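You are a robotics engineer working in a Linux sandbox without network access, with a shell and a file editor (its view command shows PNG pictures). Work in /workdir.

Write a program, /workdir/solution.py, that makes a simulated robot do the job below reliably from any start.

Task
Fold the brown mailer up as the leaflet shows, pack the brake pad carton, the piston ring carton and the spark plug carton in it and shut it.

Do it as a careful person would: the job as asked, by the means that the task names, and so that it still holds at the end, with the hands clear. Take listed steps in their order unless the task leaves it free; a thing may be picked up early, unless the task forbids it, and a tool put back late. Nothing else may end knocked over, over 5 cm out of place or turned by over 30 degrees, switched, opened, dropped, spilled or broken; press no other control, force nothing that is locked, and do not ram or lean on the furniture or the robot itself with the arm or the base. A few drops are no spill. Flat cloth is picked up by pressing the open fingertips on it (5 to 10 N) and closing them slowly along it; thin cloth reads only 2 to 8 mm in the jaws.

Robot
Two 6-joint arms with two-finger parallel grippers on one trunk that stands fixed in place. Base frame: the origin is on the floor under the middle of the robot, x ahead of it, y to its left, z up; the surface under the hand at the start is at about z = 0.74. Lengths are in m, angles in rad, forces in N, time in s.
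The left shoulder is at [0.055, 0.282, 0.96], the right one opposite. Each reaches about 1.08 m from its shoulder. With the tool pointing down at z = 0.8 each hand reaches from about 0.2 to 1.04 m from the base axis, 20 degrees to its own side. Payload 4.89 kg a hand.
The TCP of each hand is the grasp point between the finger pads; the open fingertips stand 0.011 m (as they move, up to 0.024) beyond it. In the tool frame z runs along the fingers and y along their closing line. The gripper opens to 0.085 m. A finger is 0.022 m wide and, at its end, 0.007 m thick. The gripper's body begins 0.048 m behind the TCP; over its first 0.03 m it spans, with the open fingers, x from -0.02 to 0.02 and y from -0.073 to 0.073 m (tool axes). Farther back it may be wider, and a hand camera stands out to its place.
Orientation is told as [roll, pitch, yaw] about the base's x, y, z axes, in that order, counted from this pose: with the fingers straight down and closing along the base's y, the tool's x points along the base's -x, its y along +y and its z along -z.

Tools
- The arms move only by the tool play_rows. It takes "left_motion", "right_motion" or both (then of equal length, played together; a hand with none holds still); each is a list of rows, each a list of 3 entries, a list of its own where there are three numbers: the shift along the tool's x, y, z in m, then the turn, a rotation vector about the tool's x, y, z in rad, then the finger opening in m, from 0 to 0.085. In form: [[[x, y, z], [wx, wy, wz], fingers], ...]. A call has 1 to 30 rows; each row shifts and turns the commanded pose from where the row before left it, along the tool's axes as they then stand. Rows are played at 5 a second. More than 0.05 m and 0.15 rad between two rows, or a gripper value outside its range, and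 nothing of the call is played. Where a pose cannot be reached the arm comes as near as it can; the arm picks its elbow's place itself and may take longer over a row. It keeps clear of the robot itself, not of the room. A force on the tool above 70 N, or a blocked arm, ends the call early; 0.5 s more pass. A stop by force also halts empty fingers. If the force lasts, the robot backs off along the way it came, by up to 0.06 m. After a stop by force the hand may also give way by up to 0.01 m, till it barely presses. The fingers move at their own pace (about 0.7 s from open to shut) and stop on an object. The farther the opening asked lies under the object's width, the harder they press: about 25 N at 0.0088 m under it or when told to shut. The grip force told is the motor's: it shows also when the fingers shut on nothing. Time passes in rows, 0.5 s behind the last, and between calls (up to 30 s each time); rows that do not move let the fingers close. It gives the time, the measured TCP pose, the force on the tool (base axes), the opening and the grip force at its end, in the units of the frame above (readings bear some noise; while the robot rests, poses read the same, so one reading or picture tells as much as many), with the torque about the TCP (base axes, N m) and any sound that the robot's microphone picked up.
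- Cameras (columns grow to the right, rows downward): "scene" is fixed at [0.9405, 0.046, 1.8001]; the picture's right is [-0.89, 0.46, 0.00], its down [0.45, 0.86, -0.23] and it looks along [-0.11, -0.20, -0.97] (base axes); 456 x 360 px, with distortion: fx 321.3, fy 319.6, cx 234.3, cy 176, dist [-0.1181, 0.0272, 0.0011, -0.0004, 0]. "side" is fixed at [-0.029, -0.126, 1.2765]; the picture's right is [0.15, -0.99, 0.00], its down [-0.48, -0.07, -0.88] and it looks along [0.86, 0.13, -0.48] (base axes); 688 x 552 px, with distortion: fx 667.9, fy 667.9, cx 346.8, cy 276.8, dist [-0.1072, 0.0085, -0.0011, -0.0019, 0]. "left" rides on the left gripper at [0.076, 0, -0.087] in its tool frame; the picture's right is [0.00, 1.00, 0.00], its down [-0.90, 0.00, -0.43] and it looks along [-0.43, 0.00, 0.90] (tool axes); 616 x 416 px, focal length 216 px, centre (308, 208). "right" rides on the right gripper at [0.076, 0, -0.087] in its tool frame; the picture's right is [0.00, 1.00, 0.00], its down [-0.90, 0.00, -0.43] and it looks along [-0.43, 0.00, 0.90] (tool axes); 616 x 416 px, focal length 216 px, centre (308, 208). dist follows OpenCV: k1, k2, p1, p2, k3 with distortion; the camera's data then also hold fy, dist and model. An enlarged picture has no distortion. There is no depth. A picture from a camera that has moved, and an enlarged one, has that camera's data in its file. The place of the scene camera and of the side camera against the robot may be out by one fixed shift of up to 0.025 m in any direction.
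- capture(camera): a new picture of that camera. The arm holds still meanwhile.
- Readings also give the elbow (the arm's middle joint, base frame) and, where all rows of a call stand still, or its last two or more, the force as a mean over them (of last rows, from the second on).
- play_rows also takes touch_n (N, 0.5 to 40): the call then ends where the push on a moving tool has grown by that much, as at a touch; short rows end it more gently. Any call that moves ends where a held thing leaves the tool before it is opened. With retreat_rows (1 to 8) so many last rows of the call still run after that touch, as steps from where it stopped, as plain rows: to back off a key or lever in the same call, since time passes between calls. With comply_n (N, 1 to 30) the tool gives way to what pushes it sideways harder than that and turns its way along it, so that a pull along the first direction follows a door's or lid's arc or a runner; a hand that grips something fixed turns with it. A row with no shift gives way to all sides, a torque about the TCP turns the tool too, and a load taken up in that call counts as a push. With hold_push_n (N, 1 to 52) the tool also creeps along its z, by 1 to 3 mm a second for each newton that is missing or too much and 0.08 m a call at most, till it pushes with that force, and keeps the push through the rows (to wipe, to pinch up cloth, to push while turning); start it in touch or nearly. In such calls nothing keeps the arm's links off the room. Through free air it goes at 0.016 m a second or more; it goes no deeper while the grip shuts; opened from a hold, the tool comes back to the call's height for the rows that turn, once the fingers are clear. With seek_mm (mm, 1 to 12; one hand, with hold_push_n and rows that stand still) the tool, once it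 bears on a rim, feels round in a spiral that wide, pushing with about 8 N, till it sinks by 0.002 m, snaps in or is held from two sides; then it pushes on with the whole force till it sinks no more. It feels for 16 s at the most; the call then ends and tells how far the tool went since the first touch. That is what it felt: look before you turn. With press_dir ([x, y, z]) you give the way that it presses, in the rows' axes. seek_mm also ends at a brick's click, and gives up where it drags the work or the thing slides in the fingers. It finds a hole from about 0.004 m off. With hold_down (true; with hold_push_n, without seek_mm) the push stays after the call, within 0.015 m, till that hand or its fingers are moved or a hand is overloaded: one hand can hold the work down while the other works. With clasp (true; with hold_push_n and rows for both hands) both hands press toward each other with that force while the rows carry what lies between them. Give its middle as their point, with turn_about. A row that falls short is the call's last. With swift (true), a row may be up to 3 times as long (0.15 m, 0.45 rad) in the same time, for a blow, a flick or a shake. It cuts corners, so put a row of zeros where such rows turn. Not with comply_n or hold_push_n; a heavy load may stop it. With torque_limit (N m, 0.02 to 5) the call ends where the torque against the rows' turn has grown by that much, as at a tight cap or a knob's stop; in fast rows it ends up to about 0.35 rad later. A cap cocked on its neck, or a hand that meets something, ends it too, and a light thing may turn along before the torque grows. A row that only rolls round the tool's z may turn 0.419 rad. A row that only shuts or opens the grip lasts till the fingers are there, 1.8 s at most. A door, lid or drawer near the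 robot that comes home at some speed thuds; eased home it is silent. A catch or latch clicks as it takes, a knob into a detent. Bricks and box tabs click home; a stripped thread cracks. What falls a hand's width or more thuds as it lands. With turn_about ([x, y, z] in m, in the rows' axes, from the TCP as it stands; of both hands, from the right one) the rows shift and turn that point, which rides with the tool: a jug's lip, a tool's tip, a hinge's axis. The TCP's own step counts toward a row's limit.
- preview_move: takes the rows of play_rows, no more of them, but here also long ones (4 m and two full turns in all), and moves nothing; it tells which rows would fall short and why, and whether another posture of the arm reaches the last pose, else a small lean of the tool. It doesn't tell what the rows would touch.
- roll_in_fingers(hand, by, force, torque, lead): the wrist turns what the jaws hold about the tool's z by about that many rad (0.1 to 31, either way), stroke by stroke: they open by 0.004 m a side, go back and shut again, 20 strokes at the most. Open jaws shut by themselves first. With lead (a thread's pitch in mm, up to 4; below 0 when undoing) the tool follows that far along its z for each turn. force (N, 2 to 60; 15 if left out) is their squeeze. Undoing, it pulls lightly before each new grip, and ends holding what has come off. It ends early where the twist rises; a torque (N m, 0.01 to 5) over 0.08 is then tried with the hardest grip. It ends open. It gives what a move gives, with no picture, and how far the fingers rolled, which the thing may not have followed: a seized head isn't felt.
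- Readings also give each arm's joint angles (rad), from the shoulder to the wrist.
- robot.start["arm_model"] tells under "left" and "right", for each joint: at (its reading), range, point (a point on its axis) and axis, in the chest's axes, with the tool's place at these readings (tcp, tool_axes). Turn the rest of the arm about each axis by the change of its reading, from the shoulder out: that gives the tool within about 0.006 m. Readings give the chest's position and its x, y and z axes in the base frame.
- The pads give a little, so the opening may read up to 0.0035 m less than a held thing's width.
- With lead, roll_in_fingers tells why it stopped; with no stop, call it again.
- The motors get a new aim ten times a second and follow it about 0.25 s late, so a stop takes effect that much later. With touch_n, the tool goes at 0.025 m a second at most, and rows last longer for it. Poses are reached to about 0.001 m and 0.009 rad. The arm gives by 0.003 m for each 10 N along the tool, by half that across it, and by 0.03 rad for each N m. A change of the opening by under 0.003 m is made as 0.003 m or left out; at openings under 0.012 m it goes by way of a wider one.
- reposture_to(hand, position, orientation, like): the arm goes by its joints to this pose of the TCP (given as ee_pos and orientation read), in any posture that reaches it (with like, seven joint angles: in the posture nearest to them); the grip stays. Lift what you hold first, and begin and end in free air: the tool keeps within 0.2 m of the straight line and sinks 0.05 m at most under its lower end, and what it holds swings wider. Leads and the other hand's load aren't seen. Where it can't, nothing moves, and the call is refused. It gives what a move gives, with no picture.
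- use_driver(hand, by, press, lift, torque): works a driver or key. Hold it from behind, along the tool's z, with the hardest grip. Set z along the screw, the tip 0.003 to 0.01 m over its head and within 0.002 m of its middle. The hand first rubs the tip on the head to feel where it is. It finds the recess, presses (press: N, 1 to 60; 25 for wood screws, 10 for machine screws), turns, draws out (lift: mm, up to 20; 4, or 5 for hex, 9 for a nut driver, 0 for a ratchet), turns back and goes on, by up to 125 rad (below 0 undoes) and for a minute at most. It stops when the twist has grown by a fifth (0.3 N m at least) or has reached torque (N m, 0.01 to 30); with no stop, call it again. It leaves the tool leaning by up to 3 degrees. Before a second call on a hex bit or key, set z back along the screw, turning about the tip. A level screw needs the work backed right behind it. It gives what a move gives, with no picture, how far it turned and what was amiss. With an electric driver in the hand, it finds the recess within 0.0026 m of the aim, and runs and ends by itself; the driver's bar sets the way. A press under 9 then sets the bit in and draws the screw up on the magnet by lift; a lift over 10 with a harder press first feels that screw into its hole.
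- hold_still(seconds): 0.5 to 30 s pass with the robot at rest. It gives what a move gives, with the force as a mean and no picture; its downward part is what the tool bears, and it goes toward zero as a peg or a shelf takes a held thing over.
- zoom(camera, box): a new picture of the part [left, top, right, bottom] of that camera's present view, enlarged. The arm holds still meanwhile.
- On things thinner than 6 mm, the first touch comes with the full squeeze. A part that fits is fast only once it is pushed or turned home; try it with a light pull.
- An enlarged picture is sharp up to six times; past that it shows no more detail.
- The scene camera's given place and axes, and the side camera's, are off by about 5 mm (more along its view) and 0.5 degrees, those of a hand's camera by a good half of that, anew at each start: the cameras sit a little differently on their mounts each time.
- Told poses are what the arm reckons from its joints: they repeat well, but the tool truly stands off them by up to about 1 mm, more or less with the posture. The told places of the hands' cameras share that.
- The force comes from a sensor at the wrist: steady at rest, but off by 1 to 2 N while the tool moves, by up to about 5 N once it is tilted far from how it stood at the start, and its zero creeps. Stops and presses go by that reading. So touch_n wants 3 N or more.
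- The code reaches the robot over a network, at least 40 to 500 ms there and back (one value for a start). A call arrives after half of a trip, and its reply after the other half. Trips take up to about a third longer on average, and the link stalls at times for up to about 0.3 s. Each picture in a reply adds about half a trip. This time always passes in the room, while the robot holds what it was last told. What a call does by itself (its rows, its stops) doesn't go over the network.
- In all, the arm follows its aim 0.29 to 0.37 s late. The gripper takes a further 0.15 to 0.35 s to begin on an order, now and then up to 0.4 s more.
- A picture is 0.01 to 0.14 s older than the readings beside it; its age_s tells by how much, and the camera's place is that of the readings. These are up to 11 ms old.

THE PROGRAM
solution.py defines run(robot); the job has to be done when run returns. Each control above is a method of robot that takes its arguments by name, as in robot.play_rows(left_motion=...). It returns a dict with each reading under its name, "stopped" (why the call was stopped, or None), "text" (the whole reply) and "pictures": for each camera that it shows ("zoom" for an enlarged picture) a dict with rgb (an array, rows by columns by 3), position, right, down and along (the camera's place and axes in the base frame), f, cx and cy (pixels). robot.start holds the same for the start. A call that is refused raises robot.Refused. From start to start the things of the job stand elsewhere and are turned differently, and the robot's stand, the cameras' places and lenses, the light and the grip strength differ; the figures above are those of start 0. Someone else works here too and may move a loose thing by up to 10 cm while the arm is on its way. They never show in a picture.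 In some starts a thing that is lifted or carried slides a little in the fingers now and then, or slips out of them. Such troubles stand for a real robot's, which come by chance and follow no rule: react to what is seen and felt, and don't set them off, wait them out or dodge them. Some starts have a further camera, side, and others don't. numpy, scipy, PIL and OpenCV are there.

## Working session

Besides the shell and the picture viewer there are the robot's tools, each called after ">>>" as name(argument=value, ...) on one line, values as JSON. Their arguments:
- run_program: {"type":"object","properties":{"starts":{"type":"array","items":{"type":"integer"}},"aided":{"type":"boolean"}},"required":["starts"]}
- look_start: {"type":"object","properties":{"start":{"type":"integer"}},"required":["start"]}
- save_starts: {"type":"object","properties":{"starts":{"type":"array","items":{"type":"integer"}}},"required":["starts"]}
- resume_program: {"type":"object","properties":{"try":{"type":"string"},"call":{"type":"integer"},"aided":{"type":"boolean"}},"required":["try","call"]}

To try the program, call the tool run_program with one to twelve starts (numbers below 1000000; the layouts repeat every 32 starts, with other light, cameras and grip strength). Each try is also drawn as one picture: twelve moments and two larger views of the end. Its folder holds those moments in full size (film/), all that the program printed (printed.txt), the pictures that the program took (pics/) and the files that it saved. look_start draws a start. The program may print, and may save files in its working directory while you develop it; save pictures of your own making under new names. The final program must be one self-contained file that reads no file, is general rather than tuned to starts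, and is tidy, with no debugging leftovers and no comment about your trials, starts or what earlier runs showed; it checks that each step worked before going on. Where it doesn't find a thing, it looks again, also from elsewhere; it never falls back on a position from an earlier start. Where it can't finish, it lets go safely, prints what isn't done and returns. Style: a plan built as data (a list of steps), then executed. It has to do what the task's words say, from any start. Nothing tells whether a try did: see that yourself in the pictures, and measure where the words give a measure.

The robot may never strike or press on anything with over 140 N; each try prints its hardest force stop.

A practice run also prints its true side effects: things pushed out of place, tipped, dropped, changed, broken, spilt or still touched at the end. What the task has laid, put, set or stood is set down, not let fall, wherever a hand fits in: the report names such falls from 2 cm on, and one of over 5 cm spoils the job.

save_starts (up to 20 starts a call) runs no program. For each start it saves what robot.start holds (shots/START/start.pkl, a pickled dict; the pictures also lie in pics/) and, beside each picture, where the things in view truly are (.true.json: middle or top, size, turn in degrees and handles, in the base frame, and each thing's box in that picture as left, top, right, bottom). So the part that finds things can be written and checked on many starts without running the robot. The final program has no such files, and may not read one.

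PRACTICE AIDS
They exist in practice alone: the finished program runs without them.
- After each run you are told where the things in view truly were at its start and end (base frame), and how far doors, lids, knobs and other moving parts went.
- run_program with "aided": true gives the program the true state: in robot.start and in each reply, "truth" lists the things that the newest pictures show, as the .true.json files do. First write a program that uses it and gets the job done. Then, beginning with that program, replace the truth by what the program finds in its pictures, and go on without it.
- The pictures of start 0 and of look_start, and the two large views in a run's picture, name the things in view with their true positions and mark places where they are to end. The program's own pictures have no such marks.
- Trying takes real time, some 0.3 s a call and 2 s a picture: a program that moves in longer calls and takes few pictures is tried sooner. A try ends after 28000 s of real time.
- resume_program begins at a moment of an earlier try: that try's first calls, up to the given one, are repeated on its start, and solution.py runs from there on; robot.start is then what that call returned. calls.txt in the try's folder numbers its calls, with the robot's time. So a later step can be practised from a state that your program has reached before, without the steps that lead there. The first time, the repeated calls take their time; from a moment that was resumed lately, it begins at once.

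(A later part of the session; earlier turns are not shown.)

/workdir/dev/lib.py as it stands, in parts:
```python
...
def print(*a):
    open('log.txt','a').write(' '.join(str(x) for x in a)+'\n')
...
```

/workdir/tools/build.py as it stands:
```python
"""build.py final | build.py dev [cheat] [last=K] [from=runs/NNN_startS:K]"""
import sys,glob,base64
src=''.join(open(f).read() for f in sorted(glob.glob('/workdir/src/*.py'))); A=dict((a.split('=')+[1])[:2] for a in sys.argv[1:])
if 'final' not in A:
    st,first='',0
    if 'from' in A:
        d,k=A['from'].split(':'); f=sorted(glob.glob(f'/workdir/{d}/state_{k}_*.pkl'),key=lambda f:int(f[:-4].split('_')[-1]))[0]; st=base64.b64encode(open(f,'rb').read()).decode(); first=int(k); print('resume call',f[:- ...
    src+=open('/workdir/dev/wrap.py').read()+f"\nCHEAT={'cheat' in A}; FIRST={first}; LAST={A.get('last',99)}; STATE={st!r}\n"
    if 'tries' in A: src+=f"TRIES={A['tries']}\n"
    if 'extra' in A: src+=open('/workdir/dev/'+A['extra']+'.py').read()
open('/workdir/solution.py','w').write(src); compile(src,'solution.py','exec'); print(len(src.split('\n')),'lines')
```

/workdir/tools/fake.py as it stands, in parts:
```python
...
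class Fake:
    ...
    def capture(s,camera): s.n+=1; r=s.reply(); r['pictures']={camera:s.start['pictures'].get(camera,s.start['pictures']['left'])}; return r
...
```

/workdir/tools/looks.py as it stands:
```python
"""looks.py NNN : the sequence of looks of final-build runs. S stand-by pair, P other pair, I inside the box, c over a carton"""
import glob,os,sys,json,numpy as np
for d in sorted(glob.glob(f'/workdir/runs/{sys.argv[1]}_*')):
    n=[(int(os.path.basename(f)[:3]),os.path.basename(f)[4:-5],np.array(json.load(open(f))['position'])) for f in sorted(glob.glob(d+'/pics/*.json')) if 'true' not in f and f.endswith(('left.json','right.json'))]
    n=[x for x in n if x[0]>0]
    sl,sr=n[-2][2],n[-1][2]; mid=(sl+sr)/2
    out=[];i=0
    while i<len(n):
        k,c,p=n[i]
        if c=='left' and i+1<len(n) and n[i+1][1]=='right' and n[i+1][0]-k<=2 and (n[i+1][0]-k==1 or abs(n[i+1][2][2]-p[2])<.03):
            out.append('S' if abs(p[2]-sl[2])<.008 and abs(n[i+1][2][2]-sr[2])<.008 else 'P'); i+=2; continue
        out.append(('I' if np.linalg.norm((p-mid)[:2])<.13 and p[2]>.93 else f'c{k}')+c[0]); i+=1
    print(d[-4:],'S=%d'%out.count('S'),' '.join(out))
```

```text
truly, parts that move: brown mailer front wall turns from 90 (shut) to 0 (open) degrees: 0 at the start, -3 to 134.7 on the way, 89.1 at the end; brown mailer left front ear turns from 90 (shut) to 0 (open) degrees: -0 at the start, -1 to 172 on the way, 89.5 at the end; brown mailer right front ear turns from 90 (shut) to 0 (open) degrees: -0 at the start, -1 to 164.4 on the way, 89.5 at the end; brown mailer left lid wing turns from 90 (shut) to 0 (open) degrees: 0 at the start, 0 to 172 on the way, 89.7 at the end; brown mailer left back ear turns from 90 (shut) to 0 (open) degrees: 0 at the start,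 -65 to 161.1 on the way, 89.5 at the end; brown mailer left inner wall turns from 90 (shut) to 0 (open) degrees: 0 at the start, 0 to 108.9 on the way, 90.3 at the end; brown mailer left outer wall turns from 90 (shut) to 0 (open) degrees: -0 at the start, -0 to 90.5 on the way, 89.5 at the end; brown mailer right outer wall turns from 90 (shut) to 0 (open) degrees: -0 at the start, -0.1 to 90.5 on the way, 89.5 at the end
The mailer is folded, packed and shut.

start 2062: the program ran to its end; ended at 570 s after 284 calls; force stops 0; side effects: none; picture: runs/070_start2062/film.png
truly, at the start (base frame, m): brown mailer middle [0.743, -0.12, 0.741], turned -25.0 degrees; brake pad carton middle [0.604, 0.141, 0.751], turned -38.0 degrees; brown mailer inside top [0.745, -0.116, 0.743], turned -25.0 degrees; piston ring carton middle [0.696, 0.17, 0.749], turned -84.0 degrees; spark plug carton middle [0.953, -0.347, 0.752], turned -21.0 degrees; brown mailer left front ear middle [0.598, -0.145, 0.741], turned to -0.0 degrees (shut 90.0, open 0.0); brown mailer front wall middle [0.707, -0.197, 0.741], turned to 0.0 degrees (shut 90.0, open 0.0); brown mailer right front ear middle [0.817, -0.248, 0.741], turned to -0.0 degrees (shut 90.0, open 0.0); brown mailer left outer wall middle [0.63, -0.067, 0.741], turned to -0.0 degrees (shut 90.0, open 0.0); brown mailer left wall top middle [0.603, -0.054, 0.741], turned to 0.0 degrees (shut 90.0, open 0.0); brown mailer left inner wall middle [0.576, -0.042, 0.741], turned to 0.0 degrees (shut 90.0, open 0.0); brown mailer left lid wing middle [0.72, 0.08, 0.741], turned to 0.0 degrees (shut 90.0, open 0.0); brown mailer right outer wall middle [0.857, -0.173, 0.741], turned to -0.0 degrees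 (shut 90.0, open 0.0); brown mailer left back ear middle [0.67, 0.007, 0.741], turned to 0.0 degrees (shut 90.0, open 0.0); brown mailer tuck flap middle [0.849, 0.106, 0.741], turned to -0.0 degrees (shut 90.0, open 0.0); brown mailer right wall top middle [0.884, -0.186, 0.741], turned to 0.0 degrees (shut 90.0, open 0.0)
truly, at the end (base frame, m): brown mailer middle [0.61, -0.084, 0.741], turned -48.0 degrees; brake pad carton middle [0.574, -0.04, 0.754], turned -138.0 degrees; brown mailer inside top [0.613, -0.081, 0.743], turned -48.0 degrees; piston ring carton middle [0.646, -0.119, 0.752], turned 43.0 degrees; spark plug carton middle [0.609, -0.08, 0.755], turned 43.0 degrees; brown mailer right wall top middle [0.674, -0.154, 0.794], turned to 92.0 degrees (shut 90.0, open 0.0); brown mailer left wall top middle [0.546, -0.014, 0.794], turned to 91.1 degrees (shut 90.0, open 0.0); brown mailer right back ear middle [0.698, -0.132, 0.766], turned to 89.5 degrees (shut 90.0, open 0.0); brown mailer left back ear middle [0.57, 0.008, 0.766], turned to 89.5 degrees (shut 90.0, open 0.0); brown mailer right outer wall middle [0.676, -0.157, 0.768], turned to 89.5 degrees (shut 90.0, open 0.0); brown mailer left outer wall middle [0.544, -0.011, 0.768], turned to 89.5 degrees (shut 90.0, open 0.0); brown mailer right inner wall middle [0.672, -0.151, 0.768], turned to 87.2 degrees (shut 90.0, open 0.0); brown mailer right lid wing middle [0.668, -0.149, 0.773], turned to 90.0 degrees (shut 90.0, open 0.0); brown mailer left inner wall middle [0.548, -0.016, 0.768], turned to 88.1 degrees (shut 90.0, open 0.0); brown mailer left lid wing middle [0.551, -0.02, 0.773], turned to 90.5 degrees (shut 90.0, open 0.0); brown mailer right front ear middle [0.649,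 -0.177, 0.767], turned to 89.5 degrees (shut 90.0, open 0.0)
truly, parts that move: brown mailer left front ear turns from 90 (shut) to 0 (open) degrees: -0 at the start, -1.5 to 170.8 on the way, 89.5 at the end; brown mailer front wall turns from 90 (shut) to 0 (open) degrees: 0 at the start, -3.2 to 135.1 on the way, 89.1 at the end; brown mailer right front ear turns from 90 (shut) to 0 (open) degrees: -0 at the start, -1.5 to 162.5 on the way, 89.5 at the end; brown mailer left outer wall turns from 90 (shut) to 0 (open) degrees: -0 at the start, -0 to 90.5 on the way, 89.5 at the end; brown mailer left wall top turns from 90 (shut) to 0 (open) degrees: 0 at the start, 0 to 98.3 on the way, 91.1 at the end; brown mailer left inner wall turns from 90 (shut) to 0 (open) degrees: 0 at the start, 0 to 108.4 on the way, 88.1 at the end; brown mailer left lid wing turns from 90 (shut) to 0 (open) degrees: 0 at the start, 0 to 172 on the way, 90.5 at the end; brown mailer right outer wall turns from 90 (shut) to 0 (open) degrees: -0 at the start, -0 to 90.5 on the way, 89.5 at the end
The mailer is folded, packed and shut.

start 2063: the program ran to its end; ended at 560 s after 272 calls; force stops 0; side effects: none; picture: runs/070_start2063/film.png
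truly, at the start (base frame, m): brown mailer middle [0.763, -0.059, 0.741], turned -29.0 degrees; brake pad carton middle [0.67, 0.212, 0.751], turned -178.0 degrees; brown mailer inside top [0.765, -0.056, 0.743], turned -29.0 degrees; piston ring carton middle [0.486, 0.153, 0.749], turned -24.0 degrees; spark plug carton middle [0.925, -0.284, 0.752], turned -106.0 degrees; brown mailer left lid wing middle [0.752, 0.142, 0.741], turned to 0.0 degrees (shut 90.0, open 0.0); brown mailer left back ear middle [0.698, 0.073, 0.741], turned to 0.0 degrees (shut 90.0, open 0.0); brown mailer front wall middle [0.722, -0.134, 0.741], turned to 0.0 degrees (shut 90.0, open 0.0); brown mailer left front ear middle [0.616, -0.075, 0.741], turned to -0.0 degrees (shut 90.0, open 0.0); brown mailer left inner wall middle [0.602, 0.03, 0.741], turned to 0.0 degrees (shut 90.0, open 0.0); brown mailer left wall top middle [0.627, 0.015, 0.741], turned to 0.0 degrees (shut 90.0, open 0.0); brown mailer tuck flap middle [0.883, 0.159, 0.741], turned to -0.0 degrees (shut 90.0, open 0.0); brown mailer lid middle [0.845, 0.089, 0.741], turned to -0.0 degrees (shut 90.0, open 0.0); brown mailer left outer wall middle [0.653, 0.001, 0.741], turned to -0.0 degrees (shut 90.0, open 0.0); brown mailer right front ear middle [0.828, -0.192, 0.741], turned to -0.0 degrees (shut 90.0, open 0.0); brown mailer back wall middle [0.804, 0.016, 0.741], turned to -0.0 degrees (shut 90.0, open 0.0)
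truly, at the end (base frame, m): brown mailer middle [0.603, -0.082, 0.741], turned -49.0 degrees; brake pad carton middle [0.569, -0.04, 0.754], turned -139.0 degrees; brown mailer inside top [0.606, -0.079, 0.743], turned -49.0 degrees; piston ring carton middle [0.636, -0.116, 0.752], turned 41.0 degrees; spark plug carton middle [0.601, -0.077, 0.755], turned -139.0 degrees; brown mailer right wall top middle [0.665, -0.154, 0.795], turned to 89.4 degrees (shut 90.0, open 0.0); brown mailer left wall top middle [0.54, -0.01, 0.795], turned to 88.5 degrees (shut 90.0, open 0.0); brown mailer right back ear middle [0.69, -0.132, 0.766], turned to 89.5 degrees (shut 90.0, open 0.0); brown mailer left back ear middle [0.565, 0.011, 0.766], turned to 89.5 degrees (shut 90.0, open 0.0); brown mailer right outer wall middle [0.668, -0.156, 0.768], turned to 89.5 degrees (shut 90.0, open 0.0); brown mailer left outer wall middle [0.538, -0.008, 0.768], turned to 89.5 degrees (shut 90.0, open 0.0); brown mailer right inner wall middle [0.663, -0.151, 0.769], turned to 89.9 degrees (shut 90.0, open 0.0); brown mailer right lid wing middle [0.66, -0.148, 0.773], turned to 90.3 degrees (shut 90.0, open 0.0); brown mailer left inner wall middle [0.543, -0.013, 0.769], turned to 90.8 degrees (shut 90.0, open 0.0); brown mailer left lid wing middle [0.545, -0.017, 0.773], turned to 90.4 degrees (shut 90.0, open 0.0); brown mailer right front ear middle [0.64, -0.176, 0.767], turned to 89.5 degrees (shut 90.0, open 0.0)
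truly, parts that move: brown mailer left lid wing turns from 90 (shut) to 0 (open) degrees: 0 at the start, 0 to 172 on the way, 90.4 at the end; brown mailer left back ear turns from 90 (shut) to 0 (open) degrees: 0 at the start, -66.8 to 162.6 on the way, 89.5 at the end; brown mailer front wall turns from 90 (shut) to 0 (open) degrees: 0 at the start, -3.1 to 134.5 on the way, 89.1 at the end; brown mailer left front ear turns from 90 (shut) to 0 (open) degrees: -0 at the start, -0.7 to 172 on the way, 89.5 at the end; brown mailer left inner wall turns from 90 (shut) to 0 (open) degrees: 0 at the start, 0 to 107.5 on the way, 90.8 at the end; brown mailer left wall top turns from 90 (shut) to 0 (open) degrees: 0 at the start, 0 to 97.7 on the way, 88.5 at the end; brown mailer tuck flap turns from 90 (shut) to 0 (open) degrees: -0 at the start, -0.3 to 112.7 on the way, 88.5 at the end; brown mailer lid turns from 90 (shut) to 0 (open) degrees: -0 at the start, -6.4 to 91 on the way, 91 at the end
The mailer is folded, packed and shut.
```

View /workdir/runs/070_start2049/film.png

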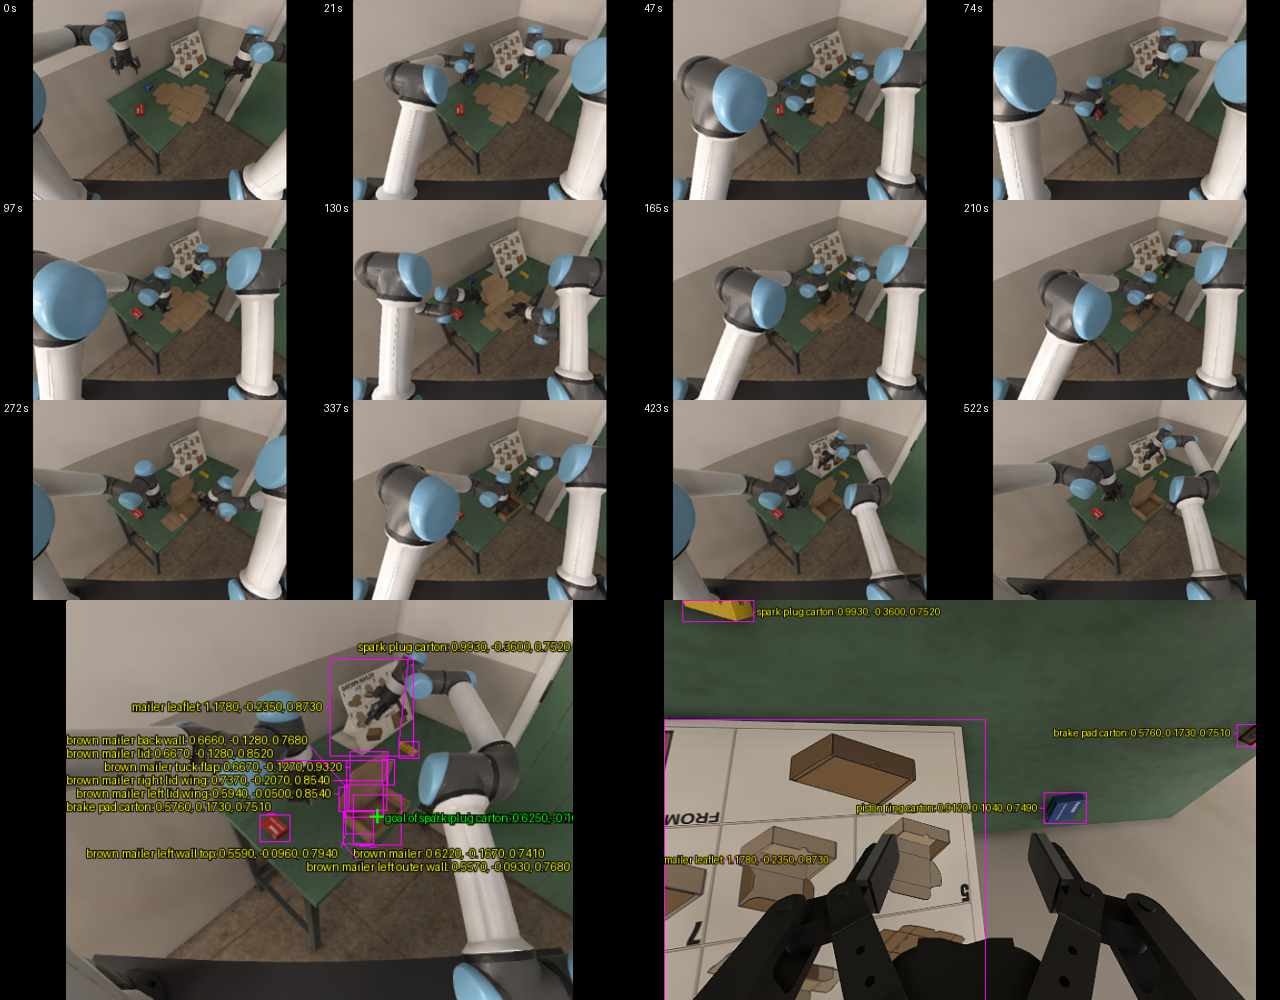

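```bash
cd /workdir && python3 tools/looks.py 070; sed -n '160,251p' runs/070_start2049/calls.txt | awk '{printf "%s:%s%s ",$1,$2,substr($4,1,1)}'; echo; grep -v "play_rows$\|capture$" runs/070_start2049/calls.txt; cat dev/wrap.py
```

```text
2049 S=23 P P c12l P P P c40l P P P S S S S S S S S S Il S P S S Il S P S S Il S P S S Il S P S S Il S P S
2051 S=18 P P c12l P c28l P P P P P S S S S S S S S c203l Il Il S c226l Il Il Il S c255r S Il S S c270r Ir S S S S S
2055 S=15 P P c12l P c29r P c46l P P P S S S S S S S S c205l Il Il S c228l Il Il S c250r Ir S S S S S
2056 S=15 P P c12l P c29l P P P P P S S S S S S S S c202l Il Il S c225l c227l Il Il S c250r Ir S S S S S
2057 S=15 P P c12l P c29l P c46r P P P P P S S S S S S S S c217l Il Il S c240l Il Il S c262r Ir S S S S S
2058 S=15 P P c12l P P P S S S S S S S S c174l Il Il Il S c203l Il Il Il S c233r Ir S S S S S
2059 S=15 P P c12l P c27r P c43l P P P S S S S S S S S c202l Il Il S c225l c227l Il Il S c249r Ir S S S S S
2060 S=15 P P c12l P c29l P P P S S S S S S S S c188l Il Il S c211l Il Il S c234r Ir S S S S S
2062 S=15 P P c12l P c29l c31l P P P P P S S S S S S S S c205l Il Il Il S c235l c237l Il Il S c261r Ir S S S S S
2063 S=15 P P c12l P c28l P P P P P S S S S S S S S c201l c203l Il Il S c226l Il Il S c249r Ir S S S S S
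160:353.2p 161:355.7p 162:355.9c 163:356.2c 164:359.9p 165:361.6p 166:363.3p 167:365.8p 168:366.0c 169:366.3c 170:370.0p 171:370.2c 172:373.3p 173:373.5c 174:373.8c 175:379.5p 176:379.7c 177:380.0c 178:386.9p 179:387.1c 180:387.5c 181:390.8p 182:392.5p 183:394.4p 184:397.0p 185:397.2c 186:397.6c 187:401.3p 188:401.5c 189:405.2p 190:405.4c 191:405.8c 192:411.4p 193:411.6c 194:412.0c 195:418.8p 196:419.1c 197:419.4c 198:422.9p 199:424.6p 200:426.4p 201:428.9p 202:429.1c 203:429.4c 204:433.3p 205:433.5c 206:436.6p 207:436.8c 208:437.1c 209:442.9p 210:443.1c 211:443.4c 212:450.3p 213:450.5c 214:450.9c 215:454.4p 216:456.1p 217:457.7p 218:460.3p 219:460.5c 220:460.8c 221:464.6p 222:464.8c 223:468.5p 224:468.7c 225:469.1c 226:474.8p 227:475.0c 228:475.4c 229:482.2p 230:482.4c 231:482.8c 232:486.1p 233:487.7p 234:489.4p 235:491.9p 236:492.1c 237:492.5c 238:496.3p 239:496.5c 240:500.2p 241:500.5c 242:500.8c 243:506.5p 244:506.7c 245:507.0c 246:513.9p 247:514.1c 248:514.5c 249:518.2p 250:519.9p 251:521.6p 


# ===== DEV WRAPPER =====
import pickle, sys, base64, traceback
np.set_printoptions(precision=1, suppress=True, linewidth=250)
SHORT={'front wall':'F','back wall':'B','lid':'Lid','tuck flap':'T','left front ear':'LFE','right front ear':'RFE','left back ear':'LBE','right back ear':'RBE',
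 'left outer wall':'LO','left wall top':'LT','left inner wall':'LI','right outer wall':'RO','right wall top':'RT','right inner wall':'RI','left lid wing':'LW','right lid wing':'RW'}
MINE={'front':'F','back':'B','lid':'Lid','tuck':'T','left front ear':'LFE','right front ear':'RFE','left back ear':'LBE','right back ear':'RBE',
 'left wall':'LO','left rim':'LT','left lining':'LI','right wall':'RO','right rim':'RT','right lining':'RI','left wing':'LW','right wing':'RW'}
def log(*a): open('log.txt','a').write(' '.join(str(x) for x in a)+'\n')
def fm(v,k=0): return ','.join(f'{x:.{k}f}' for x in v)
class Spy:
    def __init__(s,robot):
        s.r=robot; s.Refused=robot.Refused; s.start=robot.start; s.n=0; s.T={}; s.P={}; s.job=None; s.pics=[]; s.upd(robot.start); s.k=0
    def upd(s,r): s.T.update({t['name'].replace('brown mailer ',''):t for t in r.get('truth',[])})
    def true(s,name):
        t=s.T.get(name)
        return None if t is None else compose(inverse(s.job.hands.table),np.r_[np.array(t['centre'][:2])*1000,t['yaw']])
    def angles(s,all=False):
        o=[]
        for n,a in SHORT.items():
            if n in s.T and (abs(s.T[n]['now']-s.P.get(n,0))>=2 and not all or all and abs(s.T[n]['now'])>=2):
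                s.P[n]=s.T[n]['now']; o.append(f"{a}={s.P[n]:.0f}")
        m=s.job.site.mailer
        if m is not None:
            for n in ['brown mailer']+[c.name for c in CARTONS]:
                if n in s.T:
                    t=s.T[n]; k=np.r_[np.array(t['centre'])*1000,t['yaw'],t.get('tilt',0)]
                    if np.abs(k-s.P.get(n,k)).max()>1.5 or all and n[:5]=='brown':
                        o.append(f"{n[:3] if n[:5]!='brown' else ''}@{fm(compose(inverse(m),s.true(n)))}"+(f"z{k[2]-740:.0f}" if n[:5]!='brown' or k[2]>743 else '')+(f" tilt{k[4]:.0f}" if k[4] else '')); s.P[n]=k
                    s.P.setdefault(n,k)
        return ' '.join(o)
    def __getattr__(s,name):
        def call(**kw):
            r=getattr(s.r,name)(**kw); s.n+=1; s.upd(r); H=s.job.hands
            if name=='capture': s.pics.append((kw['camera'],r['pictures'][kw['camera']])); return r
            f=sys._getframe(1)
            while f.f_code.co_name in('move','move_both'): f=f.f_back
            old,H.reply=H.reply,r; o=[]
            for side,h in HANDS.items():
                if h+'_motion' in kw:
                    m=H.pose(side,True); e=place((0,0,-H.table[2]-H.frame[2]),H.tcp(side)[0]-H.aim[side][0])
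                    o.append(f"{h[0].upper()} {fm(m[:2])},{m[2]:.1f} F{fm(place((0,0,-H.table[2]-H.frame[2]),H.force(side)))} g{m[6]:.1f}"+(f"/{r[h+'_finger_force']:.0f}N" if m[6]>.5 and r[h+'_finger_force']>2 else '')+(' ERR'+fm(e) if np.linalg.norm(e)>2.5 else ''))
            H.reply=old
            extra=[l[:110] for l in r['text'].split('\n') if not l.startswith(('time','left_','right_','chest','left joints','right joints','stops so far','hardest press','head pan'))]
            extra=['touch' if 'changed by as much' in e else 'LEFT-TOOL '+e[11:24] if 'left the tool' in e else e for e in extra]
            log(f"#{s.n} {f.f_code.co_name}",*o,'|',s.angles(),*(['>>']+extra if extra else []))
            return r
        return call
_Job=Job
def _init(self,robot,_o=Job.__init__):
    _o(self,Spy(robot)); self.robot.job=self
    if STATE:
        d=pickle.loads(base64.b64decode(STATE)); self.robot.n=d['n']; self.robot.T={**d['T'],**self.robot.T}
        self.hands.__dict__.update(d['hands']); self.site.__dict__.update(d['site']); self.mounts=d['mounts']
        self.site.cartons={c:d['cartons'][c.name] for c in CARTONS if c.name in d['cartons']}
Job.__init__=_init
def _state(self):
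    return dict(n=self.robot.n,T=dict(self.robot.T),mounts=self.mounts,hands={k:v for k,v in self.hands.__dict__.items() if k in('table','table_height','frame','opening')},
                site={k:v for k,v in self.site.__dict__.items() if k not in('hands','cartons')},cartons={c.name:v for c,v in self.site.cartons.items()})
def _views(self,*sides,_o=Job.views):
    s=self.robot; s.pics=[]; v=_o(self,*sides)
    pickle.dump(dict(_state(self),pics=s.pics,step=s.k,caller=sys._getframe(1).f_code.co_name),open(f'look_{s.n:03d}.pkl','wb')); return v
Job.views=_views
def _see(self,views,*a,_o=Job.see_mailer,**k):
    r=_o(self,views,*a,**k); s=self.robot; t=s.true('brown mailer'); site=self.site; inv={v:k for k,v in SHORT.items()}
    e=compose(inverse(t),site.mailer) if t is not None else site.mailer
    log(f'  see#{s.n} err',fm(e,1),'->',r,*[f"{MINE[n]}={a:.0f}"+(f"({s.T[inv[MINE[n]]]['now']:.0f})" if inv[MINE[n]] in s.T else '') for n,a in site.folds.items() if inv[MINE[n]] not in s.T or abs(a-s.T[inv[MINE[n]]]['now'])>6])
    if CHEAT and t is not None and np.abs(e).max()>3: site.mailer=t; log('!! used truth',fm(e,1))
    return r
Job.see_mailer=_see
def _cart(self,views,*a,_o=Job.see_cartons,**k):
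    old=dict(self.site.cartons); r=_o(self,views,*a,**k); o=[]
    for c,sp in self.site.cartons.items():
        t=self.robot.true(c.name); m=90 if c.length==c.width else 180
        if sp is not old.get(c): o.append(c.colour+(' err '+fm(np.r_[sp[:2]-t[:2],(sp[2]-t[2]+m/2)%m-m/2]) if t is not None else ' '+fm(sp)))
    log(f'  cartons#{self.robot.n}',*o); return r
Job.see_cartons=_cart
def _perform(self,step,_o=Job.perform):
    s=self.robot; s.k=k=PLAN.index(step)
    if k<FIRST or k>LAST+1: return
    pickle.dump(_state(self),open(f'state_{k}_{s.n}.pkl','wb')); n=s.n
    if k>LAST: return
    try: return _o(self,step)
    finally: log(f'== {k} {step.title} #{n}-{s.n} t{self.hands.reply["time"]:.0f}',s.angles(True))
Job.perform=_perform
def _ti(self,m): Exception.__init__(self,m); log('!! Trouble',m)
Trouble.__init__=_ti
def run(robot,_o=run):
    try: _o(robot)
    except Exception as e: log('!! END',type(e).__name__,e,'' if isinstance(e,Trouble) else traceback.format_exc())
def snap(job,name,at=(0,0,40),rad=170,cam='side'):
    s=job.robot; H=job.hands
    if not hasattr(s,'cams') or not isinstance(s.cams,dict): s.cams={}
    if cam not in s.cams:
        try: s.cams[cam]=s.capture(camera=cam)['pictures'][cam]
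        except s.Refused: return snap(job,name,at,rad,'scene')
    c=s.cams[cam]; v=View(c,H,np.zeros(6)); p=place(job.site.mailer,at); u,w=v.project(p); k=c['f']*rad/v.ahead(p)[2]; Hh,Ww=c['rgb'].shape[:2]
    r=s.r.zoom(camera=cam,box=[int(max(0,u-k)),int(max(0,w-k*.78)),int(min(Ww,u+k)),int(min(Hh,w+k*.78))]); s.n+=1; s.upd(r)
    cv2.imwrite(name+'.png',r['pictures']['zoom']['rgb'][:,:,::-1]); log('  pic',name,s.angles())
```

```bash
cd /workdir; python3 tools/build.py dev last=9 tries=2
```

```text
1721 lines
```

>>> run_program(starts=[2049], aided=true)

```text
start 2049: the program ran to its end; ended at 401 s after 185 calls; force stops 0; side effects: none; picture: runs/071_start2049/film.png
truly, at the start (base frame, m): brown mailer middle [0.68, -0.186, 0.741], turned -33.0 degrees; brake pad carton middle [0.608, 0.158, 0.751], turned 9.0 degrees; brown mailer inside top [0.682, -0.182, 0.743], turned -33.0 degrees; piston ring carton middle [0.839, 0.118, 0.749], turned 52.0 degrees; spark plug carton middle [0.993, -0.36, 0.752], turned -145.0 degrees; brown mailer right front ear middle [0.735, -0.323, 0.741], turned to -0.0 degrees (shut 90.0, open 0.0); brown mailer front wall middle [0.633, -0.257, 0.741], turned to 0.0 degrees (shut 90.0, open 0.0); brown mailer right outer wall middle [0.784, -0.254, 0.741], turned to -0.0 degrees (shut 90.0, open 0.0); brown mailer left front ear middle [0.533, -0.19, 0.741], turned to -0.0 degrees (shut 90.0, open 0.0); brown mailer right wall top middle [0.809, -0.271, 0.741], turned to 0.0 degrees (shut 90.0, open 0.0); brown mailer right inner wall middle [0.834, -0.287, 0.741], turned to 0.0 degrees (shut 90.0, open 0.0); brown mailer left lid wing middle [0.685, 0.016, 0.741], turned to 0.0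 degrees (shut 90.0, open 0.0); brown mailer left outer wall middle [0.575, -0.117, 0.741], turned to -0.0 degrees (shut 90.0, open 0.0); brown mailer left back ear middle [0.625, -0.049, 0.741], turned to 0.0 degrees (shut 90.0, open 0.0); brown mailer right back ear middle [0.827, -0.182, 0.741], turned to 0.0 degrees (shut 90.0, open 0.0); brown mailer left wall top middle [0.55, -0.101, 0.741], turned to 0.0 degrees (shut 90.0, open 0.0)
truly, at the end (base frame, m): brown mailer middle [0.623, -0.167, 0.741], turned -49.0 degrees; brake pad carton middle [0.576, 0.173, 0.751], turned 45.0 degrees; brown mailer inside top [0.626, -0.164, 0.743], turned -49.0 degrees; piston ring carton middle [0.66, -0.203, 0.752], turned 42.0 degrees; spark plug carton middle [0.993, -0.36, 0.752], turned -145.0 degrees; brown mailer right lid wing middle [0.738, -0.207, 0.854], turned to 0.0 degrees (shut 90.0, open 0.0); brown mailer left lid wing middle [0.595, -0.05, 0.854], turned to 10.2 degrees (shut 90.0, open 0.0); brown mailer left wall top middle [0.56, -0.096, 0.794], turned to 90.8 degrees (shut 90.0, open 0.0); brown mailer right wall top middle [0.686, -0.238, 0.794], turned to 93.9 degrees (shut 90.0, open 0.0); brown mailer right back ear middle [0.711, -0.216, 0.767], turned to 89.5 degrees (shut 90.0, open 0.0); brown mailer left back ear middle [0.585, -0.074, 0.767], turned to 89.5 degrees (shut 90.0, open 0.0); brown mailer left outer wall middle [0.558, -0.093, 0.768], turned to 89.5 degrees (shut 90.0, open 0.0); brown mailer right outer wall middle [0.688, -0.241, 0.768], turned to 89.5 degrees (shut 90.0, open 0.0); brown mailer left inner wall middle [0.563, -0.099, 0.768], turned to 88.4 degrees (shut 90.0, open 0.0); brown mailer right inner wall middle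 [0.684, -0.236, 0.768], turned to 85.4 degrees (shut 90.0, open 0.0); brown mailer left front ear middle [0.535, -0.118, 0.767], turned to 89.5 degrees (shut 90.0, open 0.0)
truly, parts that move: brown mailer right front ear turns from 90 (shut) to 0 (open) degrees: -0 at the start, -3.1 to 161.7 on the way, 89.5 at the end; brown mailer front wall turns from 90 (shut) to 0 (open) degrees: 0 at the start, -3 to 136.1 on the way, 89.3 at the end; brown mailer right outer wall turns from 90 (shut) to 0 (open) degrees: -0 at the start, -0.1 to 90.5 on the way, 89.5 at the end; brown mailer left front ear turns from 90 (shut) to 0 (open) degrees: -0 at the start, -3.1 to 172 on the way, 89.5 at the end; brown mailer right wall top turns from 90 (shut) to 0 (open) degrees: 0 at the start, -0.7 to 99.1 on the way, 93.9 at the end; brown mailer right inner wall turns from 90 (shut) to 0 (open) degrees: 0 at the start, 0 to 106.8 on the way, 85.4 at the end; brown mailer left lid wing turns from 90 (shut) to 0 (open) degrees: 0 at the start, 0 to 23.7 on the way, 10.2 at the end; brown mailer left outer wall turns from 90 (shut) to 0 (open) degrees: -0 at the start, -0 to 90.5 on the way, 89.5 at the end
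The mailer is folded, packed and shut.
```

```bash
cd /workdir && python3 tools/build.py final; d=$(ls -d runs/071_*); sed -n '1,/^== 2/p' $d/log.txt | cut -c1-200; echo ...; grep "^==\|!!\|>>" $d/log.txt | tail -n +3 | cut -c1-220 | tail -22
```

```text
1618 lines
#2 views_from L 230,66,305.8 F1,0,2 g0.0 R 600,47,285.4 F1,-0,2 g0.0 | 
#5 views_from L 313,150,203.8 F0,-1,0 g0.0 R 510,86,189.1 F-0,-1,-0 g0.0 | 
  cartons#7 red err 1,-0,0 blue err 1,1,1 yellow err 0,2,1
== 0 find the things #0-7 t13 @-1,-1,0
#8 pick_up L 305,425,57.0 F0,-0,0 g80.4 | 
  cartons#9 blue err 0,1,0
#10 pick_up L 305,427,27.8 F0,0,0 g80.4 | 
#11 pick_up L 305,427,4.8 F0,0,1 g80.4 | 
#12 pick_up L 306,427,4.3 F1,0,0 g54.9/36N | 
#13 pick_up L 306,427,46.0 F0,-0,-0 g54.9/35N | pis@-32,341,85z51
#14 park L 230,430,24.6 F0,0,0 g54.9/36N | pis@-106,361,78z29
#15 set_down L 230,430,4.3 F0,-0,2 g54.9/36N | pis@-106,361,78z9
#16 set_down L 230,430,3.3 F0,0,0 g59.7 | 
#17 set_down L 230,430,85.1 F0,-0,0 g59.7 | 
#18 views_from L 293,147,204.1 F-0,-0,-0 g0.0 R 490,86,188.9 F-0,-0,-0 g0.0 | 
  see#20 err 1.4,0.6,-0.1 -> None
  cartons#20 yellow err -0,2,0 blue err 2,0,1
#21 slide L 210,127,50.0 F0,-0,-0 g0.0 R 608,72,50.4 F0,0,0 g0.0 | 
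  see#23 err -0.1,0.7,-0.4 -> None
#24 slide L 209,128,27.8 F0,-0,0 g0.0 R 607,71,28.2 F-0,-0,0 g0.0 | 
#25 slide L 209,128,-0.7 F0,-1,1 g0.0 ERR1,0,7 |  >> touch
#26 slide R 607,69,-0.1 F-0,0,1 g0.0 ERR-0,-0,8 |  >> touch
#27 slide L 234,127,0.2 F0,-0,-0 g0.0 R 581,70,-0.2 F-0,-1,0 g0.0 | 
#28 slide L 182,166,-0.3 F0,-0,0 g0.0 R 508,41,0.0 F-0,-0,1 g0.0 | @-60,16,-12
#29 slide L 176,167,55.2 F0,-0,-0 g0.0 R 513,40,54.5 F-0,0,-0 g0.0 | 
#30 views_from L 239,152,203.7 F0,-0,-0 g0.0 R 436,87,188.3 F0,-0,0 g0.0 | 
  see#32 err 1.6,0.9,0.3 -> None
  cartons#32 red err 1,0,-0 yellow err -0,1,0 blue err 2,0,1
#33 pick_up L 115,290,57.3 F0,-0,0 g76.5 | 
  cartons#34 red err 1,1,-0
#35 pick_up L 115,291,28.1 F0,0,0 g76.5 | 
#36 pick_up L 115,291,5.1 F0,-0,0 g76.5 | 
#37 pick_up L 115,291,4.5 F0,-0,0 g51.9/33N | 
#38 pick_up L 115,291,46.5 F0,0,-1 g51.9/32N | bra@-232,188,54z54
#39 park L 81,280,25.1 F0,0,-1 g51.9/32N | bra@-266,177,90z33
#40 set_down L 80,280,4.2 F1,0,-1 g51.9/32N | bra@-266,177,90z12
#41 set_down L 80,280,4.6 F0,0,1 g56.4 | 
#42 set_down L 80,280,85.2 F0,0,0 g56.4 | 
#43 views_from L 241,152,203.6 F-0,-0,0 g0.0 R 439,87,188.2 F-1,-0,0 g0.0 | 
  see#45 err 1.6,1.0,0.3 -> None
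  cartons#45 yellow err 0,1,0 blue err 1,0,1
#46 slide L 158,170,49.5 F0,0,0 g0.0 R 537,173,49.0 F0,0,-0 g0.0 | 
  see#48 err 1.0,1.2,0.2 -> None
#49 slide L 157,171,27.8 F0,-0,0 g0.0 R 537,173,27.3 F0,-0,-0 g0.0 | 
#50 slide L 158,171,-0.5 F0,-0,1 g0.0 ERR1,-0,8 |  >> touch
#51 slide R 536,172,-0.1 F0,-0,1 g0.0 ERR0,-0,8 |  >> touch
#52 slide L 183,166,-0.2 F-0,-0,0 g0.0 R 510,167,0.0 F-0,-1,0 g0.0 | 
#53 slide L 181,135,-0.4 F0,0,-0 g0.0 R 509,136,-0.1 F-1,0,-0 g0.0 | @-1,-31,-0
#54 slide L 177,137,54.2 F0,-0,-0 g0.0 R 513,137,54.7 F-0,-1,-1 g0.0 | 
#55 views_from L 239,122,203.5 F-0,-1,-0 g0.0 R 436,86,188.3 F-1,-0,-1 g0.0 | 
  see#57 err 1.3,1.4,0.3 -> None
  cartons#57 yellow err 0,2,0 blue err 1,0,1
#58 stand_by L -215,60,130.0 F-0,-1,0 g0.0 R 215,60,129.2 F-0,-1,0 g0.0 | 
  see#60 err 1.0,1.9,0.3 -> None
== 1 slide the mailer to the table's edge #7-60 t108 @-1,-2,-0
#61 raise_back_wall L -151,175,37.6 F1,-2,2 g0.0 R 0,-94,13.4 F1,1,1 g85.2 | 
#62 raise_back_wall R 0,-94,-2.6 F2,1,4 g85.2 | F=-3 @-1,-8,-0z30 tilt22
#63 raise_back_wall L -115,174,37.6 F1,-1,2 g0.0 | 
#64 raise_back_wall R 0,-94,7.3 F1,0,2 g85.2 | @-1,-5,-0z21 tilt13
#65 raise_back_wall R 0,-12,17.7 F3,1,9 g85.2 ERR0,0,3 | F=2 B=10 Lid=5 LW=11 @0,-5,-1z9 tilt6
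#66 hold_down R -0,-12,11.9 F3,1,20 g85.5 ERR-0,0,-3 | B=15 Lid=8 LW=24 @0,-5,-1
#67 raise_back_wall L -109,58,91.1 F-1,0,1 g0.0 | B=88
#68 raise_back_wall L -85,142,82.3 F-8,1,3 g0.0 ERR-3,1,1 | B=49 Lid=2 LW=14 @5,-6,-4
#69 raise_back_wall L -35,30,56.5 F-1,0,3 g0.0 | B=126 Lid=4 LW=10
#70 raise_back_wall L -177,140,101.4 F1,-2,0 g0.0 | B=59 Lid=1
#71 ease_off R 0,-12,24.2 F3,-0,1 g85.2 ERR0,-1,-8 | 
#72 stand_by L -215,59,129.5 F0,-0,-0 g0.0 R 215,61,130.7 F-1,-0,-0 g0.0 | 
  see#74 err 1.6,1.1,0.1 -> None
== 2 raise the back wall #60-74 t147 B=59 LW=10 @-2,-1,-0
...
#26 slide R 607,69,-0.1 F-0,0,1 g0.0 ERR-0,-0,8 |  >> touch
#50 slide L 158,171,-0.5 F0,-0,1 g0.0 ERR1,-0,8 |  >> touch
#51 slide R 536,172,-0.1 F0,-0,1 g0.0 ERR0,-0,8 |  >> touch
== 1 slide the mailer to the table's edge #7-60 t108 @-1,-2,-0
== 2 raise the back wall #60-74 t147 B=59 LW=10 @-2,-1,-0
#80 ease_off R 169,-0,13.3 F-0,-0,0 g68.4 ERR-0,-1,-11 |  >> LEFT-TOOL row 3 (right 
== 3 crease the back wall #74-84 t180 B=158 LBE=-30 RBE=-30 LW=10 @-2,-2,-0
#92 ease_off L -48,3,9.0 F0,-0,-1 g69.6 ERR-1,0,-13 |  >> LEFT-TOOL row 3 (left h
== 4 raise the front wall #84-96 t206 F=71 B=89 LBE=-30 RBE=-30 LW=10 @-1,-1,0
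#104 ease_off L -49,3,12.4 F0,-0,0 g79.5 ERR-1,0,-12 |  >> LEFT-TOOL row 3 (left h
== 5 fold in the right ears #96-108 t236 F=61 B=80 RFE=84 LBE=-30 RBE=85 LW=10 @-2,-1,0
== 6 fold in the left ears #108-120 t267 F=71 B=80 LFE=90 RFE=84 LBE=84 RBE=85 LW=10 @-1,-2,0
#132 roll_over L -85,-0,13.3 F0,0,2 g30.0 | LT=98 LI=55 >> LEFT-TOOL row 10 (left 
#139 seat_tabs L -90,-1,53.9 F-1,-2,17 g0.0 ERR1,-1,8 | LT=93 LI=87 >> heard: click, click
== 7 roll the left wall over and lock it #120-145 t321 F=88 B=88 LFE=90 RFE=83 LBE=90 RBE=85 LO=90 LT=92 LI=87 LW=10 @-1,-2,1
#160 seat_tabs R 92,-1,54.8 F-3,-4,18 g0.0 ERR1,-0,9 | RT=95 RI=86 @0,-2,-0 tilt1 >> heard: click, click
== 8 roll the right wall over and lock it #145-164 t357 F=88 B=88 LFE=90 RFE=90 LBE=90 RBE=90 LO=90 LT=91 LI=88 RO=90 RT=94 RI=85 LW=10 @-1,-2,-1
== 9 pack the piston ring carton #164-185 t400 F=89 B=89 LFE=90 RFE=90 LBE=90 RBE=90 LO=90 LT=91 LI=88 RO=90 RT=94 RI=85 LW=10 @-1,-3,-1
```

```bash
cd /workdir && sed -n '1,60p' runs/070_start2049/calls.txt | awk '{printf "%s:%s%s ",$1,$2,substr($4,1,1)}'; echo; echo; sed -n '1,30p' runs/071_start2049/calls.txt | awk '{printf "%s:%s%s ",$1,$2,substr($4,1,1)}'; echo; ls runs/070_start2049/pics | grep png | head -32 | tr '\n' ' '; cat > tools/sheet.py <<'EOF'
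"""sheet.py RUN out k k k ..."""
import glob,os,sys
from PIL import Image, ImageDraw
t=[]
for k in sys.argv[3:]:
    for f in sorted(glob.glob(f'/workdir/runs/{sys.argv[1]}/pics/{int(k):03d}_*.png')):
        im=Image.open(f).convert('RGB').resize((400,270)); ImageDraw.Draw(im).text((5,5),os.path.basename(f),fill=(255,255,0)); t.append(im)
W=Image.new('RGB',(400*3,270*((len(t)+2)//3)))
for i,x in enumerate(t): W.paste(x,(400*(i%3),270*(i//3)))
W.save(f'/workdir/tmp/{sys.argv[2]}.png')
EOF
python3 tools/sheet.py 070_start2049 f2049 $(seq 8 30)
```

```text
1:0.2c 2:5.5p 3:5.7c 4:6.1c 5:13.5p 6:13.7c 7:14.1c 8:20.9p 9:21.2c 10:24.6p 11:26.3p 12:27.8p 13:29.3p 14:30.9p 15:34.4p 16:34.6c 17:35.0c 18:39.9p 19:40.1c 20:40.5c 21:42.8p 22:44.9p 23:46.7p 24:48.8p 25:51.9p 26:53.6p 27:56.2p 28:56.4c 29:56.8c 30:61.8p 31:62.0c 32:63.4p 33:65.2p 34:66.7p 35:68.2p 36:70.4p 37:72.1p 38:73.8p 39:75.7p 40:78.8p 41:79.0c 42:79.3c 43:84.0p 44:84.2c 45:84.5c 46:86.7p 47:89.1p 48:91.4p 49:93.5p 50:95.6p 51:97.2p 52:99.7p 53:100.0c 54:100.3c 55:106.2p 56:106.4c 57:106.8c 58:111.7p 59:114.0p 60:115.5p 

1:0.2c 2:5.3p 3:5.5c 4:5.9c 5:13.2p 6:13.4c 7:13.7c 8:20.1p 9:20.3c 10:21.7p 11:23.5p 12:25.7p 13:27.2p 14:29.0p 15:30.7p 16:32.4p 17:34.2p 18:37.5p 19:37.7c 20:38.0c 21:42.9p 22:43.1c 23:43.4c 24:45.4p 25:47.7p 26:50.0p 27:52.1p 28:55.2p 29:56.9p 30:59.4p 
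000_left.png 000_right.png 000_scene.png 000_side.png 001_scene.png 004_left.png 005_right.png 008_left.png 009_right.png 012_left.png 021_left.png 022_right.png 025_left.png 026_right.png 036_left.png 037_right.png 040_left.png 052_left.png 054_right.png 056_left.png 058_right.png 068_left.png 069_right.png 072_left.png 073_right.png 092_left.png 093_right.png 105_left.png 106_right.png 119_left.png 120_right.png 133_left.png 
```

View /workdir/tmp/f2049.png

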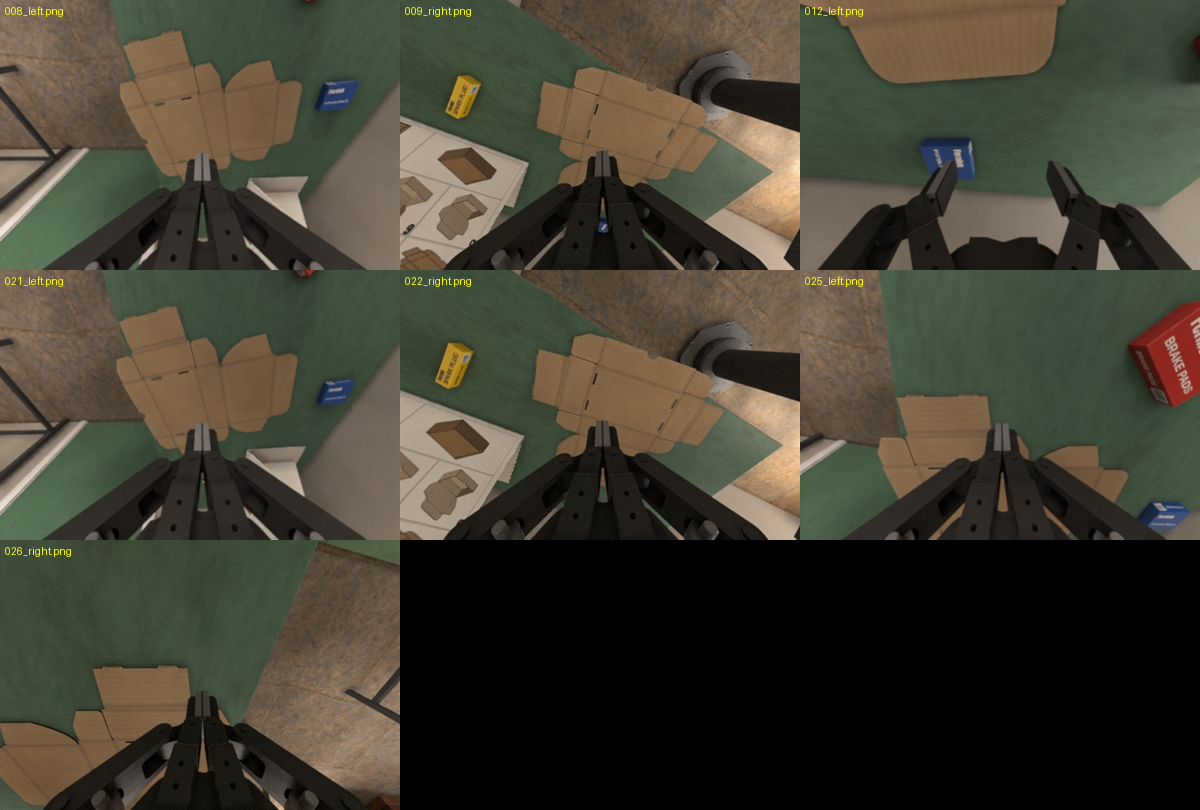

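```bash
cd /workdir && cat > solution.py <<'EOF'
def run(robot):
    print(robot.start["text"])
    robot.capture(camera="side")
    robot.capture(camera="right")
    robot.capture(camera="scene")
EOF
```

```text
(no output)
```

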